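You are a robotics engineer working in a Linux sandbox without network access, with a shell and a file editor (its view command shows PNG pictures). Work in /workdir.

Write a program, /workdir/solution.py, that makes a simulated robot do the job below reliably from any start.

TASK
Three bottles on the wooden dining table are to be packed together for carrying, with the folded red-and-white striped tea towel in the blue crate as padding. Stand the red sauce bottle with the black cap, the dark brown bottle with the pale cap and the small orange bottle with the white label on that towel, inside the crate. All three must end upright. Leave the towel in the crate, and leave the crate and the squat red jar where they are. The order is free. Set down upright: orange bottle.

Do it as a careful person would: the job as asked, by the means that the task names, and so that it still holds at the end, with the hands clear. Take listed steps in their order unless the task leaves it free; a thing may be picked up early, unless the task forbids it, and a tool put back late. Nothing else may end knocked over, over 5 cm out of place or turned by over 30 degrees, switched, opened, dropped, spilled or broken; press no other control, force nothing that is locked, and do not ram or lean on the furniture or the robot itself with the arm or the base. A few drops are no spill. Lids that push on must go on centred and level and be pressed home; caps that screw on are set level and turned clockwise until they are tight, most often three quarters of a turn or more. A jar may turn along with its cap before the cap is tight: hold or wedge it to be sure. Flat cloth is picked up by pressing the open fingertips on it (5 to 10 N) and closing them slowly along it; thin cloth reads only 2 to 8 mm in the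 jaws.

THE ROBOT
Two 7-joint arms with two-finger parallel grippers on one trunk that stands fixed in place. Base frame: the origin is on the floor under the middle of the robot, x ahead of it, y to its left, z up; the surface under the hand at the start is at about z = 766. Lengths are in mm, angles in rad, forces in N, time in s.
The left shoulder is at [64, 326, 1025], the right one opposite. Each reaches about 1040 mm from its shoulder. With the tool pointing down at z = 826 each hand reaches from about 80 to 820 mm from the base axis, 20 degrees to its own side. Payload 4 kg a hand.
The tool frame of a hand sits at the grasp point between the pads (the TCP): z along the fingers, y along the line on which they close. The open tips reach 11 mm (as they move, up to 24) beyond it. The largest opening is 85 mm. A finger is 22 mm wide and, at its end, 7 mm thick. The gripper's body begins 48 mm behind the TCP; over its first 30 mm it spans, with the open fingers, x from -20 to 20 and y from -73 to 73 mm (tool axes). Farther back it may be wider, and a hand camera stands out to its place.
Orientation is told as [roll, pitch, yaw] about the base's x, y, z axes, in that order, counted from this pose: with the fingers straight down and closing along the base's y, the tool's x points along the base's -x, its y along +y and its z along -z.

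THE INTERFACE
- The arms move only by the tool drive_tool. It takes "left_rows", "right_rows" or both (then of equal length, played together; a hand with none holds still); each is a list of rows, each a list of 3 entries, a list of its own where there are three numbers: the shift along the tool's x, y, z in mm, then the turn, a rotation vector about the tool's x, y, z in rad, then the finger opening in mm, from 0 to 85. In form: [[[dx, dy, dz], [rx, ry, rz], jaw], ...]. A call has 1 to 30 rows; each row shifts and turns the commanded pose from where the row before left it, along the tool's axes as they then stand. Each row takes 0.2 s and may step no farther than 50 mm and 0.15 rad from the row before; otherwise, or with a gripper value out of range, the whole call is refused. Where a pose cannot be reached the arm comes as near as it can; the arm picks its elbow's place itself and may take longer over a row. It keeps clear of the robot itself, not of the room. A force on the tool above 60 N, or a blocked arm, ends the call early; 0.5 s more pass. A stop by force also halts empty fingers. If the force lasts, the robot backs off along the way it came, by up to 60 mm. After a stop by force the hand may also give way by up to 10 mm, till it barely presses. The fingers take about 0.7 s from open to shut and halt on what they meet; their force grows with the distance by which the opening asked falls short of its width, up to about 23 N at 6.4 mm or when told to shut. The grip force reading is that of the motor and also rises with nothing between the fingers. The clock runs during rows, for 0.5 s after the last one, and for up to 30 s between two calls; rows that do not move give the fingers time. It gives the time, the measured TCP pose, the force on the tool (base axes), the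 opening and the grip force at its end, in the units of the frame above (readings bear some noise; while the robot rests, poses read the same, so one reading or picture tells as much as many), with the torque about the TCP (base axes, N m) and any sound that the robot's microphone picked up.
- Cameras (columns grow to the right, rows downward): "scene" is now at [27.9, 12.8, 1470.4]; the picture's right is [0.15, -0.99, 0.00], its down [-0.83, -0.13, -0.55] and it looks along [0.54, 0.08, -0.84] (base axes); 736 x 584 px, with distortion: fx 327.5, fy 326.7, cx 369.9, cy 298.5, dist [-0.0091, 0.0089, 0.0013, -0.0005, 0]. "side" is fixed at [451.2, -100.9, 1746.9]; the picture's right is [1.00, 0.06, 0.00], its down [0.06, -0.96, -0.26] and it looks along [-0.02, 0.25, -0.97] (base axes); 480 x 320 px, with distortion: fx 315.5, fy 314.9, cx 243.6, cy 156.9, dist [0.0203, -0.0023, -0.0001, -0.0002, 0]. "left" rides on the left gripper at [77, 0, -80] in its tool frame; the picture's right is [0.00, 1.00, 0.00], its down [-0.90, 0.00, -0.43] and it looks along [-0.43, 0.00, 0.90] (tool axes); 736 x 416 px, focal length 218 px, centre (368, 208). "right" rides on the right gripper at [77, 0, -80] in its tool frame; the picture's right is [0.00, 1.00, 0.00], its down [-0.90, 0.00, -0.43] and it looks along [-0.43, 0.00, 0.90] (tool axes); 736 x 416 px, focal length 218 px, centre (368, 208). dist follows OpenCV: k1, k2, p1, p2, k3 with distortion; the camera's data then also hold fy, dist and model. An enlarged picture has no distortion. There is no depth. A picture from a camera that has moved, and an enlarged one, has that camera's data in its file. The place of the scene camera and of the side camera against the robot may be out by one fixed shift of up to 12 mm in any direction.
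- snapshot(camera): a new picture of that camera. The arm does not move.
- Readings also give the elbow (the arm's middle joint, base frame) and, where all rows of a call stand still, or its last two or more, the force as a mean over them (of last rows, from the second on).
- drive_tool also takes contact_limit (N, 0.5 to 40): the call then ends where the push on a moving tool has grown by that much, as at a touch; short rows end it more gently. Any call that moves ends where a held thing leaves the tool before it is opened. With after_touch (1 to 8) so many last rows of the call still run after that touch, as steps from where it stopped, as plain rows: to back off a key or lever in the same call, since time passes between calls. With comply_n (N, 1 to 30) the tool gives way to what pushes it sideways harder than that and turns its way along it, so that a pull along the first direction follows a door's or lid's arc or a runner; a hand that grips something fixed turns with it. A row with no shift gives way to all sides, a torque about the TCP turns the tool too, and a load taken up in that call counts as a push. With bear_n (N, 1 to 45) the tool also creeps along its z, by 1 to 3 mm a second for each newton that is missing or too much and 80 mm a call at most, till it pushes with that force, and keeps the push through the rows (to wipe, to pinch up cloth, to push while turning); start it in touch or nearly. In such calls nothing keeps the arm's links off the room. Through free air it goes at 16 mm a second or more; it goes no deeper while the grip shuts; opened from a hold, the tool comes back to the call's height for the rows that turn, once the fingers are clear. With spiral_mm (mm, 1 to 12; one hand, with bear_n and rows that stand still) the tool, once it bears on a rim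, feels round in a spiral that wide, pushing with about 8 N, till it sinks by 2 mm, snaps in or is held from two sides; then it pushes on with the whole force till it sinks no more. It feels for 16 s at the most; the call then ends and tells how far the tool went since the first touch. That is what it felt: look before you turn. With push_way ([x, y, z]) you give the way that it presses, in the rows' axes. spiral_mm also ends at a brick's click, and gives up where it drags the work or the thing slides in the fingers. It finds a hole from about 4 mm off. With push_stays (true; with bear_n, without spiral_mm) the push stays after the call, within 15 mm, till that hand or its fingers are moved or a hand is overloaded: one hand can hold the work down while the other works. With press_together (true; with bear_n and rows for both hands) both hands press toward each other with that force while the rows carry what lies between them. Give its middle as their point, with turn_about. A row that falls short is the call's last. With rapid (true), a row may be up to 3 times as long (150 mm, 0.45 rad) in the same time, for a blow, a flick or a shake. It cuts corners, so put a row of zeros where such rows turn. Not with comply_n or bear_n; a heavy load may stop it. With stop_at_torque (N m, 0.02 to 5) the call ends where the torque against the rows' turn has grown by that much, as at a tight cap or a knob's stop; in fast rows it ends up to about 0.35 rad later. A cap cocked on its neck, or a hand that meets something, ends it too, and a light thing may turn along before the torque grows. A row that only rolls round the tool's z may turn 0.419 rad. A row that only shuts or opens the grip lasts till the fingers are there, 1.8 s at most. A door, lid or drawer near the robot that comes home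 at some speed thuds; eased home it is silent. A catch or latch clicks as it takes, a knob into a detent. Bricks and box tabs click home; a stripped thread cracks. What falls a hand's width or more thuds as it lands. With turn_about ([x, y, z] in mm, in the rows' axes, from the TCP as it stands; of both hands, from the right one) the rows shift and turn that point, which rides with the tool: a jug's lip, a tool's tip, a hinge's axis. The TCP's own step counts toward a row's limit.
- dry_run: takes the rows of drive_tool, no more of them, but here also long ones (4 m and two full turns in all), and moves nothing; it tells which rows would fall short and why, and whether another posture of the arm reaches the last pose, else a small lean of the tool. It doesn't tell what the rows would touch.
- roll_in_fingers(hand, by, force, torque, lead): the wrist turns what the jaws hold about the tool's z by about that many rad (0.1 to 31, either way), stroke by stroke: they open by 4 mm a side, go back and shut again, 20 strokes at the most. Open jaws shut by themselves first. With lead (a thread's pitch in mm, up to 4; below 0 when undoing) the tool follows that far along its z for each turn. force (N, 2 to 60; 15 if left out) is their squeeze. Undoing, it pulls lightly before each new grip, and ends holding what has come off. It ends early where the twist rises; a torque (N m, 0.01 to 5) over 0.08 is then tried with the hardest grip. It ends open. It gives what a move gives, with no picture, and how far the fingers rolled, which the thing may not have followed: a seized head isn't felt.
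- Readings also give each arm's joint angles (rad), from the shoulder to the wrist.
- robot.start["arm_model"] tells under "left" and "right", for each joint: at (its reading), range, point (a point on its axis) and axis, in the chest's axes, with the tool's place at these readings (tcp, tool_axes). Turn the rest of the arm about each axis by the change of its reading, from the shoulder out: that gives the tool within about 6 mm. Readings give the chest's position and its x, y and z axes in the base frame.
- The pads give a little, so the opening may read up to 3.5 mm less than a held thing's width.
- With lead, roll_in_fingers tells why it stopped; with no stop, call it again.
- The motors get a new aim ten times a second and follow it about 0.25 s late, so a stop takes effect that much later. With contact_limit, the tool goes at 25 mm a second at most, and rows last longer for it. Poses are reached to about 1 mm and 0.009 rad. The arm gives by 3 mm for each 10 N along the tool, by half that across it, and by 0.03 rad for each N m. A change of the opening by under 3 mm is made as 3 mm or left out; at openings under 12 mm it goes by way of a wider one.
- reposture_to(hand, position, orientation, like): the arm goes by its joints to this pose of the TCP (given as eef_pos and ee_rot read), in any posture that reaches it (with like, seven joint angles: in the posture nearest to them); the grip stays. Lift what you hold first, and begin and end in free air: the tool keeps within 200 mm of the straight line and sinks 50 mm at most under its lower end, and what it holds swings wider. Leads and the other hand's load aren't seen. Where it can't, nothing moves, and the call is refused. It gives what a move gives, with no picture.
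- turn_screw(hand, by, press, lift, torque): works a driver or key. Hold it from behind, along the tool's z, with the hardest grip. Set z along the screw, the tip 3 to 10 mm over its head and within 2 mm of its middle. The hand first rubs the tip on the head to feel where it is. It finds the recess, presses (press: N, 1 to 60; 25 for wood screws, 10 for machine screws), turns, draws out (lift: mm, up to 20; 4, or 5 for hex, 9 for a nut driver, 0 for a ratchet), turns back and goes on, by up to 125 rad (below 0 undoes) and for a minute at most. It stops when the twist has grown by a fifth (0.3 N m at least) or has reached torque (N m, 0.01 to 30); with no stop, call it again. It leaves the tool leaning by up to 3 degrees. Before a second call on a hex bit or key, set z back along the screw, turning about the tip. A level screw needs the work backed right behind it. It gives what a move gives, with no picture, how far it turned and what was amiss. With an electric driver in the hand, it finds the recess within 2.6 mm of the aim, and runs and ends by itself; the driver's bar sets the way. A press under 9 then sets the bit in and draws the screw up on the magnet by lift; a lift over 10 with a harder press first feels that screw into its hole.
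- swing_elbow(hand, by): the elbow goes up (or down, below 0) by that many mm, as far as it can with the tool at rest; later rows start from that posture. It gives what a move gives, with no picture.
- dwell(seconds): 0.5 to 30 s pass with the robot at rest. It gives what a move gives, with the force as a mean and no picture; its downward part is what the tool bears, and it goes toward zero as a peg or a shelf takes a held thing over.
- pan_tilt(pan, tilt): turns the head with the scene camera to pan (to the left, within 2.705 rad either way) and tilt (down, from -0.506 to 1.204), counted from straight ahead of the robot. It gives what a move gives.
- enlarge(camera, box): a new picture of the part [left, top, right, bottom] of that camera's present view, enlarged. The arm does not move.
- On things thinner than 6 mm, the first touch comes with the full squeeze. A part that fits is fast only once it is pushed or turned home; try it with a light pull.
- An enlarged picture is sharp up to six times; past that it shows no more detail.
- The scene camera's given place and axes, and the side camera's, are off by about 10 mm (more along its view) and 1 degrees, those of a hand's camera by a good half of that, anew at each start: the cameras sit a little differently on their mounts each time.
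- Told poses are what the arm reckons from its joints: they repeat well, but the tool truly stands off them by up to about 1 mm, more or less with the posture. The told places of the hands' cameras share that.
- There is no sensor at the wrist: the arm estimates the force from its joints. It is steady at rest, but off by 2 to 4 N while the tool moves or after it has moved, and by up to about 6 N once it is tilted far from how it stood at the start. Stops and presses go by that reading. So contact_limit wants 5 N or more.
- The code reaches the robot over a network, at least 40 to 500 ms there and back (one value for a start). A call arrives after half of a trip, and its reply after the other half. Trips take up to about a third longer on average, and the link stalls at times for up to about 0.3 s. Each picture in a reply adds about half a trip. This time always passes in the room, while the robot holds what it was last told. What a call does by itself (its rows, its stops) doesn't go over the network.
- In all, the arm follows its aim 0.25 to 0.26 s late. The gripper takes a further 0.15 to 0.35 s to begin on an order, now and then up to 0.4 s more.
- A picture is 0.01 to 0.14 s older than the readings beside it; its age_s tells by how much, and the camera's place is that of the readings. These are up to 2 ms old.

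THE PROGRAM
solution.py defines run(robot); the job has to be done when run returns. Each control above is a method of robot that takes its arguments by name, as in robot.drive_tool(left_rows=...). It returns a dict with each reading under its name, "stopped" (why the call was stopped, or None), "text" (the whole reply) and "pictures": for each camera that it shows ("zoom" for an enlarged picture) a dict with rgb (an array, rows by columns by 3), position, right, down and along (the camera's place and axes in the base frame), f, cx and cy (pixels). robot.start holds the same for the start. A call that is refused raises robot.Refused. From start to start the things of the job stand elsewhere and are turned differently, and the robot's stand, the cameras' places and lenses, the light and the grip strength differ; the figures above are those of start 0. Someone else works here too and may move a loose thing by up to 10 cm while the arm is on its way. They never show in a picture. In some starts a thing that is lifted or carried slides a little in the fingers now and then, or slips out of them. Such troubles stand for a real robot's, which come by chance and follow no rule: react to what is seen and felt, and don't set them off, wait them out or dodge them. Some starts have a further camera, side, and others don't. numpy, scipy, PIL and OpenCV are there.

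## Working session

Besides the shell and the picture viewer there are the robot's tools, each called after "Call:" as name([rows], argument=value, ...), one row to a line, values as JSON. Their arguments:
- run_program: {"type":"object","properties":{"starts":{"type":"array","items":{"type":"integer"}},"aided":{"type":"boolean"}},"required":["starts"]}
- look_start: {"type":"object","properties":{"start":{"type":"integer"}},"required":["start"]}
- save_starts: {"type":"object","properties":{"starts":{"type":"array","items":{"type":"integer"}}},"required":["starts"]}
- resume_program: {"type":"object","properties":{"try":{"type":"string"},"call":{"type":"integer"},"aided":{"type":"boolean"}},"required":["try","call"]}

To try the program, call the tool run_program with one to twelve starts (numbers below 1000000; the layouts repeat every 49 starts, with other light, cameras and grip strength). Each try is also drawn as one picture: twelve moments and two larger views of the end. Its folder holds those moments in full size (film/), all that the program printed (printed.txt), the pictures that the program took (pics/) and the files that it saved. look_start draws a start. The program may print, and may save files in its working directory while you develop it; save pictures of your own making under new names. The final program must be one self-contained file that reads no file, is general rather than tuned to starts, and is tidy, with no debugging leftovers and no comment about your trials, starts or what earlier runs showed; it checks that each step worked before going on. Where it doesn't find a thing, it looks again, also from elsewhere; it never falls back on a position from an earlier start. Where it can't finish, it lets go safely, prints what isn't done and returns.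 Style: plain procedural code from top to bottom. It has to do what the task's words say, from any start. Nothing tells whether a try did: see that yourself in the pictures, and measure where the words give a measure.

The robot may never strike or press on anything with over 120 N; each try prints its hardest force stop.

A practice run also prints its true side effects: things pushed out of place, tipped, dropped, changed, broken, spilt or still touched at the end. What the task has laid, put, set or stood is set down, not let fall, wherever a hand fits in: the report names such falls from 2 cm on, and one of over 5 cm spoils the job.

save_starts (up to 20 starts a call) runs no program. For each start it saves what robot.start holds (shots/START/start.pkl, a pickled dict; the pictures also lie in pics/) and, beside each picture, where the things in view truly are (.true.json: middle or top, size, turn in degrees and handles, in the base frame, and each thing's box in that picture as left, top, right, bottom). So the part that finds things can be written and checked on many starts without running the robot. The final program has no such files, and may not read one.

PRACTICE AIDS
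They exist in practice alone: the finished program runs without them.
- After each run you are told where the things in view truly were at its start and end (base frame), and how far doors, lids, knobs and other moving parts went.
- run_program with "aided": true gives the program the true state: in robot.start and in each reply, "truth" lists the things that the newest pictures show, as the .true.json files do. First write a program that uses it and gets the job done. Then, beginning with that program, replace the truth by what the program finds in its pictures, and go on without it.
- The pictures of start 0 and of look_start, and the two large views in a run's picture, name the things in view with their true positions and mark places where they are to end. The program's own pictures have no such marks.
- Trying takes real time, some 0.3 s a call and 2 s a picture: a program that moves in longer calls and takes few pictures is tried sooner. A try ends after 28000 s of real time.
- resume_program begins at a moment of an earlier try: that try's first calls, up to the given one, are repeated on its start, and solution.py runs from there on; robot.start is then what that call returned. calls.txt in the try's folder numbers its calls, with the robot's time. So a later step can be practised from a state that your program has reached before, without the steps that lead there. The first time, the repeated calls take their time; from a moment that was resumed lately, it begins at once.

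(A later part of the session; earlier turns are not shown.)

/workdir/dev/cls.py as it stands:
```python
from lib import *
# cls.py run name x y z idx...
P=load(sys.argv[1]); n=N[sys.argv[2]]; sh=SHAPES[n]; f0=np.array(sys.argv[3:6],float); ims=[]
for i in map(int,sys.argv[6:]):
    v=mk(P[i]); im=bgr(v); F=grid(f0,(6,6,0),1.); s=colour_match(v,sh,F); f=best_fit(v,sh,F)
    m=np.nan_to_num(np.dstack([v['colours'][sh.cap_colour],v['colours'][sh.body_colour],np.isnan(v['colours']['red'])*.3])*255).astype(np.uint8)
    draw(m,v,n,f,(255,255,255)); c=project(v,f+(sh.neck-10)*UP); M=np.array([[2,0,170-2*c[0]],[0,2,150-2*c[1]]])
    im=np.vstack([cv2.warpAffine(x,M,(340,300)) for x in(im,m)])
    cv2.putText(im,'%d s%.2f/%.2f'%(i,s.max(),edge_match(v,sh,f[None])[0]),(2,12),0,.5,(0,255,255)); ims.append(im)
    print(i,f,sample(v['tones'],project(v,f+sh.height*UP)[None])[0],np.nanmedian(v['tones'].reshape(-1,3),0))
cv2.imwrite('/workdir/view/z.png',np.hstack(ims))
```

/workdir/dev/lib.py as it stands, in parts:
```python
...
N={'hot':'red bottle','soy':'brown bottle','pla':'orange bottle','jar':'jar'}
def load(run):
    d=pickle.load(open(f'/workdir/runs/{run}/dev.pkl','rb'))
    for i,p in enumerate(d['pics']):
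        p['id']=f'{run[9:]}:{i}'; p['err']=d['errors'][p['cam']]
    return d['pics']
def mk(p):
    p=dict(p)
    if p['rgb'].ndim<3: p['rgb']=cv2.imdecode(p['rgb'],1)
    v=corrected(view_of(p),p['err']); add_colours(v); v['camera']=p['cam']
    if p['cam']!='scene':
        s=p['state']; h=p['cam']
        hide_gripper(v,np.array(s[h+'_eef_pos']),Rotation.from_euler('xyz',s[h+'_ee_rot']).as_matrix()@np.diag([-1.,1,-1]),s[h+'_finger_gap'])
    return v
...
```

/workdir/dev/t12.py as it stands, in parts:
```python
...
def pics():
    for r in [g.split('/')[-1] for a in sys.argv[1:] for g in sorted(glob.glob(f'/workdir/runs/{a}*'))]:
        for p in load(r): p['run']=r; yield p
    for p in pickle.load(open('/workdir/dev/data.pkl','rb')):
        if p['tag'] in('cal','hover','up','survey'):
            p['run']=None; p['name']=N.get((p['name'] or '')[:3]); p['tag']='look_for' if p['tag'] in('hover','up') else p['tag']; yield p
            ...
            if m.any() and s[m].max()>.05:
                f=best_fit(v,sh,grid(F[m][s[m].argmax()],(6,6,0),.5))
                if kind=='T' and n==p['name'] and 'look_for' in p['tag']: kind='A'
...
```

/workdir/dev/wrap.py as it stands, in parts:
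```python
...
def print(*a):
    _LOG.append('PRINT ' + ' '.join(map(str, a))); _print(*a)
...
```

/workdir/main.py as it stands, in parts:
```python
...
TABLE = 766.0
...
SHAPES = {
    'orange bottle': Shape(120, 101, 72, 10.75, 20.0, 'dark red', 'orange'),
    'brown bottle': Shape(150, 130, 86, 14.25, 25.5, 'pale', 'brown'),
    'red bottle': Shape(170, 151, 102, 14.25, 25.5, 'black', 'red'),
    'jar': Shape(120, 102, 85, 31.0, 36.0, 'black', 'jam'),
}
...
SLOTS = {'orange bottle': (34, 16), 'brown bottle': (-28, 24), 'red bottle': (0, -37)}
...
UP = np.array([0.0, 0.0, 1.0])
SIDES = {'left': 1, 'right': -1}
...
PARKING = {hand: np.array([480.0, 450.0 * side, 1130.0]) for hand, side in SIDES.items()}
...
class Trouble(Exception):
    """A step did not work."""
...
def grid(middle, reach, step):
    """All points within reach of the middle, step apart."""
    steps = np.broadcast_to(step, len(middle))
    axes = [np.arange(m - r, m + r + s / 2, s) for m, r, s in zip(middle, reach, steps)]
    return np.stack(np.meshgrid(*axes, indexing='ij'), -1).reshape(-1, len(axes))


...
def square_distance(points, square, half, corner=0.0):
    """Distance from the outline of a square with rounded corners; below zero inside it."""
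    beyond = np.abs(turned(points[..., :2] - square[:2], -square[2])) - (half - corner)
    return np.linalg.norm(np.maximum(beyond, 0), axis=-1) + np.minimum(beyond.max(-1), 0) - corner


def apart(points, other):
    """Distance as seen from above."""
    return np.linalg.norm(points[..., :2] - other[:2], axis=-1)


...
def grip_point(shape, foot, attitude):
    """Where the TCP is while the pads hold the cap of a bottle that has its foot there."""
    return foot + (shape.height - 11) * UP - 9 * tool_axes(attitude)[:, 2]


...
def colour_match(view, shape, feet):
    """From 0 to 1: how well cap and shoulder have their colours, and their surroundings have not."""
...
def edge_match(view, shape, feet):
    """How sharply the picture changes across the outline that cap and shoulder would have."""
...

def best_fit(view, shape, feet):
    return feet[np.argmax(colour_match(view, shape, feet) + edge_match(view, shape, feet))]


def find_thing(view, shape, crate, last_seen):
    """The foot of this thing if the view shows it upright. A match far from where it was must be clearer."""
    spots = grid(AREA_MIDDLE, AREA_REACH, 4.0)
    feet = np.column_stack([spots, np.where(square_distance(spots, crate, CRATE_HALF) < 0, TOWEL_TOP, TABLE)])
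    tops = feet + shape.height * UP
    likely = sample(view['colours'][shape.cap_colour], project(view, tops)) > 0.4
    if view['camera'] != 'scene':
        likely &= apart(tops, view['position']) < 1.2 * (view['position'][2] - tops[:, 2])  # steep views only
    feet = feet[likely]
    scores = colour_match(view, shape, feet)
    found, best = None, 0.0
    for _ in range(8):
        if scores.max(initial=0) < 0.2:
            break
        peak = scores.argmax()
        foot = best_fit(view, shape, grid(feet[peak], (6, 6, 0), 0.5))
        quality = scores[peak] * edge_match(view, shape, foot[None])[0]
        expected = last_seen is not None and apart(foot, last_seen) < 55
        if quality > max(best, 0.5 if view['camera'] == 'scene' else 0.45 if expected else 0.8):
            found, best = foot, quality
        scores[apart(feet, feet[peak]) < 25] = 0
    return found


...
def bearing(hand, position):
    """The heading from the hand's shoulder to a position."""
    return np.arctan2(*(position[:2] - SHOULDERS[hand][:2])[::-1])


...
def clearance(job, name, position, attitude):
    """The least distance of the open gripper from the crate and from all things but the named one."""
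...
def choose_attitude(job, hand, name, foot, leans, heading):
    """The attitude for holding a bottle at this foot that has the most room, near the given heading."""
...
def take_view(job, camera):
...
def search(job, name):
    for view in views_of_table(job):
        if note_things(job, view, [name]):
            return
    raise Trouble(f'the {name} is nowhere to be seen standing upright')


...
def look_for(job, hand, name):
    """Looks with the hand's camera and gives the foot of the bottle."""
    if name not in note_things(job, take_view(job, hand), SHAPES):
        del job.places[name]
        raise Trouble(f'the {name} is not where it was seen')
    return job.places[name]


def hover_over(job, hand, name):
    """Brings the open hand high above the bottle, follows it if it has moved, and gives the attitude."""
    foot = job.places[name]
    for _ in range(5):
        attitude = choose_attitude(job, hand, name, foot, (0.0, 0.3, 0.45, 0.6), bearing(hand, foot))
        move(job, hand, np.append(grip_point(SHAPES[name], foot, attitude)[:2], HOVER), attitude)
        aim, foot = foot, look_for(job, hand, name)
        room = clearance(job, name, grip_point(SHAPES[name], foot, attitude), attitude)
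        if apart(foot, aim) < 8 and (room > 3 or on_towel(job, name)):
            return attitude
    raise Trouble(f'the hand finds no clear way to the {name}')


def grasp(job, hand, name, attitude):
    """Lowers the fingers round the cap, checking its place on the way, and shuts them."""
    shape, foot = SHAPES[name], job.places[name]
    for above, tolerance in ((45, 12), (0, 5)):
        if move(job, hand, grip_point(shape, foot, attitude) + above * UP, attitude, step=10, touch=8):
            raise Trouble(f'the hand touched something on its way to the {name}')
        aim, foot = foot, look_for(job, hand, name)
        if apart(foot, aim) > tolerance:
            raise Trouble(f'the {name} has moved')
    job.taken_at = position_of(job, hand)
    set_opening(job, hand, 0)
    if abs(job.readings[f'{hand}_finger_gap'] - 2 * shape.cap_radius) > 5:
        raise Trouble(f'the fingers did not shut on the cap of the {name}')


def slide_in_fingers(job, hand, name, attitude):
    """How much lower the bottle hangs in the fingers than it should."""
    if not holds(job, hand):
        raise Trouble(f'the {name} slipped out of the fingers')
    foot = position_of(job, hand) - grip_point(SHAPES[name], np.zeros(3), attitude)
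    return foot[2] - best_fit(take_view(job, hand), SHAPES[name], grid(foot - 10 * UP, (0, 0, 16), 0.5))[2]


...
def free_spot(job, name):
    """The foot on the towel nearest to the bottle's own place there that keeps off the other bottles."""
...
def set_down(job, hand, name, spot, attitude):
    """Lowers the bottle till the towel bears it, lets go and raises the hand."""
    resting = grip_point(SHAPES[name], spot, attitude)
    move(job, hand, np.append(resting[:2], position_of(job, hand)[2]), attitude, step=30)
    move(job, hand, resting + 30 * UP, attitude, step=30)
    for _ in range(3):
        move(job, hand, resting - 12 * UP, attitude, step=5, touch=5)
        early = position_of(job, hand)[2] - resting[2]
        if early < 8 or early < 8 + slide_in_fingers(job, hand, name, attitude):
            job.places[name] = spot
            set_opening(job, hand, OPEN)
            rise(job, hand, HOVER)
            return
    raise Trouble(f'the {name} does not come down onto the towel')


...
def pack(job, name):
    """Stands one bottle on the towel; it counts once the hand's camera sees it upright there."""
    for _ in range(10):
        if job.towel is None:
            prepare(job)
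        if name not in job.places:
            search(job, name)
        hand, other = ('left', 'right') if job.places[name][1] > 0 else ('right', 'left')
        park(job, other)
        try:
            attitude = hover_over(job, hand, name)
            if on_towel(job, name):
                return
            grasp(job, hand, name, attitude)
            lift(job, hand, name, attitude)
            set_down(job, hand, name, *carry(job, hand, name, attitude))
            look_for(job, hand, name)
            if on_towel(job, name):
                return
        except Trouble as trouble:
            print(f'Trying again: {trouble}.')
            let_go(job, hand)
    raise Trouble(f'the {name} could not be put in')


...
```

View /workdir/view/z.png

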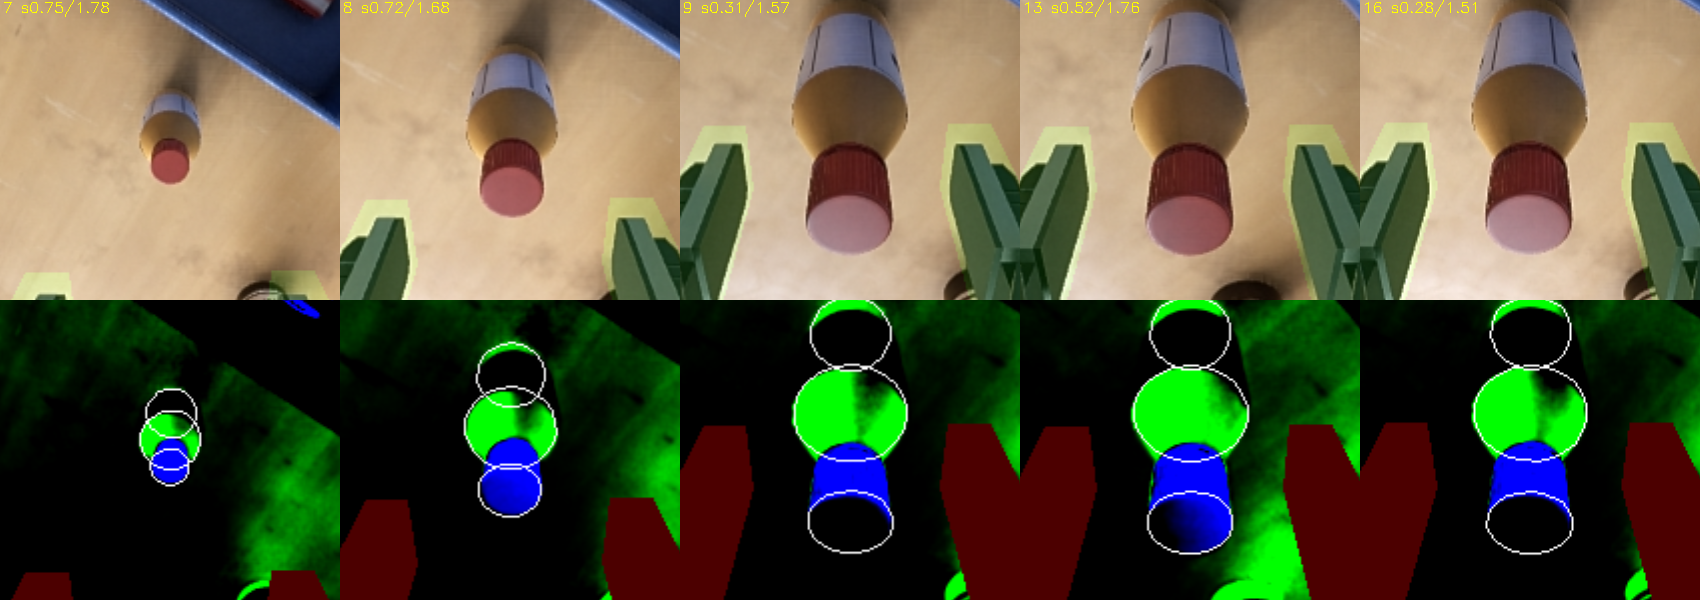

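```bash
cd /workdir && cat > dev/t14.py <<'E'
from lib import *
import re
rng=np.random.default_rng(0); T=[];F=[]
for r in [g.split('/')[-1] for a in sys.argv[1:] for g in sorted(glob.glob(f'/workdir/runs/{a}*'))]:
    for p in load(r):
        if 'grasp' not in p['tag']: continue
        v=mk(p); n=p['name']; sh=SHAPES[n]; s=p['state']; h=p['cam']
        A=Rotation.from_euler('xyz',s[h+'_ee_rot']).as_matrix()@np.diag([-1.,1,-1])
        aim=np.r_[(np.array(s[h+'_eef_pos'])+9*A[:,2])[:2],TABLE]
        def fit(a):
            f=best_fit(v,sh,grid(a,(9,9,0),1.)); return f,colour_match(v,sh,f[None])[0],edge_match(v,sh,f[None])[0]
        f,c,e=fit(aim); T.append((c+e,c,e,apart(f,aim),p['id'],n))
        for k in range(6):
            d=rng.uniform(12,60); a=rng.uniform(0,6.28); a2=f+[d*np.cos(a),d*np.sin(a),0]
            g,c,e=fit(a2)
            if apart(g,f)>5 and apart(g,a2)<8: F.append((c+e,c,e,apart(g,f),p['id'],n))
for x in sorted(T)[:6]: print('T',np.array(x[:4]),*x[4:])
print(len(T),np.sort([t[3] for t in T])[-6:])
for x in sorted(F)[-8:]: print('F',np.array(x[:4]),*x[4:])
print(len(F),np.percentile([f[0] for f in F],[50,75,90,95]))
E
python3 dev/t14.py 011 012 013 2>&1 | grep -v Warn
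```

```text
T [1.6  0.46 1.14 1.  ] 3:15 brown bottle
T [1.69 0.16 1.53 1.  ] 57:16 orange bottle
T [1.7  0.52 1.18 1.  ] 50:16 brown bottle
T [1.74 0.19 1.55 1.  ] 57:9 orange bottle
T [1.74 0.51 1.23 1.  ] 85:15 brown bottle
T [1.74 0.56 1.18 1.  ] 61:20 red bottle
134 [2.24 2.24 2.24 2.24 3.   3.16]
F [ 1.1   0.2   0.9  37.69] 85:8 orange bottle
F [ 1.11  0.    1.11 34.91] 63:22 red bottle
F [ 1.11  0.    1.11 36.88] 3:21 red bottle
F [ 1.12  0.    1.12 32.38] 80:21 red bottle
F [ 1.12  0.08  1.04 23.79] 65:9 orange bottle
F [ 1.16  0.    1.16 33.41] 53:21 red bottle
F [ 1.16  0.07  1.09 38.85] 85:9 orange bottle
F [ 1.3   0.    1.3  36.31] 82:15 brown bottle
195 [0.59 0.75 0.97 1.09]
```

```bash
cd /workdir && python3 - <<'E'
s=open('main.py').read()
s=s.replace('''def best_fit(view, shape, feet):
    return feet[np.argmax(colour_match(view, shape, feet) + edge_match(view, shape, feet))]
''','''def best_fit(view, shape, feet):
    """The one of these feet at which colours and outline fit best, and how well they do."""
    fits = colour_match(view, shape, feet) + edge_match(view, shape, feet)
    return feet[fits.argmax()], fits.max()
''')
s=s.replace("foot = best_fit(view, shape, grid(feet[peak], (6, 6, 0), 0.5))","foot, _ = best_fit(view, shape, grid(feet[peak], (6, 6, 0), 0.5))")
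s=s.replace('''        aim, foot = foot, look_for(job, hand, name)
        if apart(foot, aim) > tolerance:
            raise Trouble(f'the {name} has moved')
''','''        aim = foot
        foot, fit = best_fit(take_view(job, hand), shape, grid(aim, (9, 9, 0), 0.5))
        if fit < 1.3 or apart(foot, aim) > tolerance:
            raise Trouble(f'the {name} is not between the fingers')
''')
s=s.replace("((45, 12), (0, 5))","((45, 8), (0, 5))")
s=s.replace('''    return foot[2] - best_fit(take_view(job, hand), SHAPES[name], grid(foot - 10 * UP, (0, 0, 16), 0.5))[2]
''','''    seen, _ = best_fit(take_view(job, hand), SHAPES[name], grid(foot - 10 * UP, (0, 0, 16), 0.5))
    return foot[2] - seen[2]
''')
s=s.replace("def hover_over(job, hand, name):","def hover_over(job, hand, name, turn):")
s=s.replace("(0.0, 0.3, 0.45, 0.6), bearing(hand, foot))","(0.0, 0.3, 0.45, 0.6), bearing(hand, foot) + turn)")
s=s.replace("""    for _ in range(10):
        if job.towel is None:""","""    for turn in (0.0, 0.4, -0.4) * 4:
        if job.towel is None:""")
s=s.replace("attitude = hover_over(job, hand, name)","attitude = hover_over(job, hand, name, turn)")
s=s.replace('''    resting = grip_point(SHAPES[name], spot, attitude)
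''','''    resting = grip_point(SHAPES[name], spot, attitude)
    if clearance(job, name, resting, attitude) < 2:
        raise Trouble(f'there is no room for the hand at the place of the {name}')
''')
open('main.py','w').write(s)
E
sed -i 's/f=best_fit(v,sh,F)/f=best_fit(v,sh,F)[0]/' dev/cls.py; sed -i 's/f=best_fit(v,sh,grid(a,(9,9,0),1.))/f=best_fit(v,sh,grid(a,(9,9,0),1.))[0]/' dev/t14.py; sed -i 's/(6,6,0),.5))$/(6,6,0),.5))[0]/' dev/t12.py
cat > dev/t15.py <<'E'
from lib import *
import main,json
class Rb:
    def dry_run(self,**k): return {'text':'ok'}
def trial(places,tag):
    job=SimpleNamespace(robot=Rb(),crate=np.array([470,30,0.]),towel=np.array([470,30,0.]),places=dict(places),openings={'left':60,'right':60},
        readings={h+'_eef_pos':PARKING[h] for h in SIDES}|{h+'_ee_rot':[0,0,np.pi] for h in SIDES})
    out=[]
    for n in SLOTS:
        f=job.places[n]; h='left' if f[1]>0 else 'right'
        try:
            a=choose_attitude(job,h,n,f,(0,.3,.45,.6),bearing(h,f)); r=clearance(job,n,grip_point(SHAPES[n],f,a),a)
            sp=free_spot(job,n); b=choose_attitude(job,h,n,sp,[a[1]],a[0]); r2=clearance(job,n,grip_point(SHAPES[n],sp,b),b)
        except Trouble as e: out.append((-99,-99,0,0,tag,n,f[:2])); continue
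        out.append((r,r2,a[1],a[0]-bearing(h,f),tag,n,f[:2])); job.places[n]=sp
    return out
A=[];B=[]; rng=np.random.default_rng(1)
for s in range(39):
    T={}
    for c in glob.glob(f'/workdir/shots/{s}/pics/*.true.json'):
        for t in json.load(open(c))['things']:
            if t['name'][:3] in N: T[N[t['name'][:3]]]=np.r_[t['centre'][:2],TABLE]
    if len(T)<4: print('skip',s); continue
    A+=trial(T,s)
    for k in range(4):
        n=list(SLOTS)[k%3]
        while True:
            a=rng.uniform(0,6.28); f=T[n]+rng.uniform(40,100)*np.array([np.cos(a),np.sin(a),0])
            if f[0]>225 and square_distance(f,np.array([470,30,0.]),125)>SHAPES[n].radius+10 and all(apart(f,g)>SHAPES[n].radius+SHAPES[m].radius+10 for m,g in T.items() if m!=n): break
        B+=trial({**T,n:f},s)
for X in(A,B):
    for x in sorted(X,key=lambda x:x[0])[:7]: print(np.array(x[:4]),*x[4:])
    print('place',np.sort([x[1] for x in X])[:6],'leans',np.unique([x[2] for x in X],return_counts=True))
E
python3 dev/t15.py
cat > dev/summ.py <<'E'
import sys,re,glob,numpy as np
for d in [g for a in sys.argv[1:] for g in sorted(glob.glob(f'/workdir/runs/{a}*'))]:
    L=open(d+'/log.txt').read().split('\n'); first={}; jump=0
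    for l in L:
        if 'note_things' in l:
            for k,v in re.findall(r"'(ora|bro|red|jar)': \[([^\]]*)\]",l):
                v=np.array(eval(v))
                if k in first and v[2]==first[k][2]: jump=max(jump,np.hypot(*(v-first[k])[:2]))
                first[k]=v
    sl=[l.split('-> ')[1] for l in L if 'slide_in_fingers ->' in l]
    tz=[re.search(r', ([\d.]+)\] rot',l).group(1) for l in L if 'set_opening<set_down' in l]
    print(d.split('/')[-1],'jump %.0f'%jump,'hov',sum('move<hover_over' in l for l in L),'slides',*sl,'z',*tz,'chk',sum('pic' in l and 'views_of_crate<missing' in l for l in L),'prints',sum('PRINT' in l for l in L)-1)
E
python3 dev/summ.py 012 013
```

```text
[21.13 47.84  0.3   0.25] 37 orange bottle [639.  99.]
[24.03 47.84  0.3  -0.25] 4 orange bottle [708. 260.]
[24.47 53.    0.    0.  ] 2 orange bottle [544. 376.]
[25.47 52.46  0.   -0.75] 3 orange bottle [525. 350.]
[25.99 47.84  0.3   0.  ] 36 orange bottle [731. 308.]
[26. 40.  0.  0.] 1 brown bottle [547. 224.]
[26.   31.84  0.    0.  ] 33 brown bottle [292.  52.]
place [24.36 24.44 24.63 24.75 24.98 25.19] leans (array([0. , 0.3]), array([105,  12]))
[14.   45.33  0.    1.25] 2 orange bottle [543.99 319.18]
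[17.47 46.98  0.   -1.25] 27 orange bottle [475.69 188.53]
[19.52 53.    0.    0.25] 12 orange bottle [321.66 212.23]
[21.13 47.84  0.3   0.25] 37 orange bottle [639.  99.]
[21.13 47.84  0.3   0.25] 37 orange bottle [639.  99.]
[23.49 53.    0.    0.25] 32 orange bottle [404. 380.]
[23.86 53.    0.    0.5 ] 11 orange bottle [625.28 194.85]
place [23.76 23.88 23.88 23.96 24.22 24.36] leans (array([0.  , 0.3 , 0.45]), array([424,  41,   3]))
012_start49 jump 25 hov 3 slides 1.0 -1.0 -1.5 z 904.9 941.2 958.3 chk 1 prints 0
012_start53 jump 28 hov 4 slides -3.0 -0.5 -0.5 z 903.3 934.6 954.4 chk 1 prints 0
012_start60 jump 29 hov 4 slides 0.0 0.0 -0.5 z 904.3 934.8 962.1 chk 1 prints 1
012_start65 jump 16 hov 4 slides 0.0 1.5 -0.5 z 907.8 935.5 955.3 chk 1 prints 0
012_start80 jump 37 hov 3 slides 2.0 -1.0 -3.0 z 906.9 940.6 957.9 chk 1 prints 0
012_start82 jump 15 hov 4 slides -2.5 -0.5 1.5 z 904.1 935.5 955.0 chk 1 prints 0
012_start85 jump 30 hov 3 slides 2.5 -1.5 -0.5 z 909.8 938.1 960.6 chk 1 prints 0
012_start86 jump 30 hov 3 slides 1.0 -1.5 1.5 z 904.1 935.2 954.9 chk 1 prints 0
013_start50 jump 22 hov 5 slides 1.0 0.5 0.5 z 904.7 935.0 955.8 chk 1 prints 0
013_start51 jump 9 hov 3 slides -0.5 0.0 1.0 z 906.8 939.3 955.8 chk 1 prints 0
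013_start54 jump 23 hov 4 slides -1.5 -0.5 0.5 z 904.4 935.3 955.2 chk 1 prints 0
013_start55 jump 19 hov 4 slides -1.5 -0.5 -2.0 z 903.7 935.2 955.8 chk 1 prints 0
013_start56 jump 13 hov 3 slides 2.5 -1.5 1.0 z 904.4 935.0 954.6 chk 1 prints 0
013_start57 jump 20 hov 6 slides -2.0 0.0 -5.5 z 906.9 938.0 954.6 chk 1 prints 3
013_start58 jump 12 hov 4 slides 1.0 -1.0 -0.5 z 904.8 935.0 954.7 chk 1 prints 0
013_start59 jump 16 hov 4 slides 3.0 1.0 1.0 z 904.4 935.6 955.5 chk 1 prints 0
013_start61 jump 11 hov 3 slides 0.5 -0.5 5.0 z 904.4 934.9 955.1 chk 1 prints 0
013_start62 jump 22 hov 4 slides 0.0 1.0 0.0 z 904.4 935.9 954.7 chk 1 prints 0
013_start63 jump 25 hov 5 slides -0.5 -1.0 0.0 z 911.4 941.1 955.4 chk 1 prints 0
013_start64 jump 14 hov 5 slides -0.5 -0.5 1.5 z 904.5 934.8 954.8 chk 1 prints 0
```

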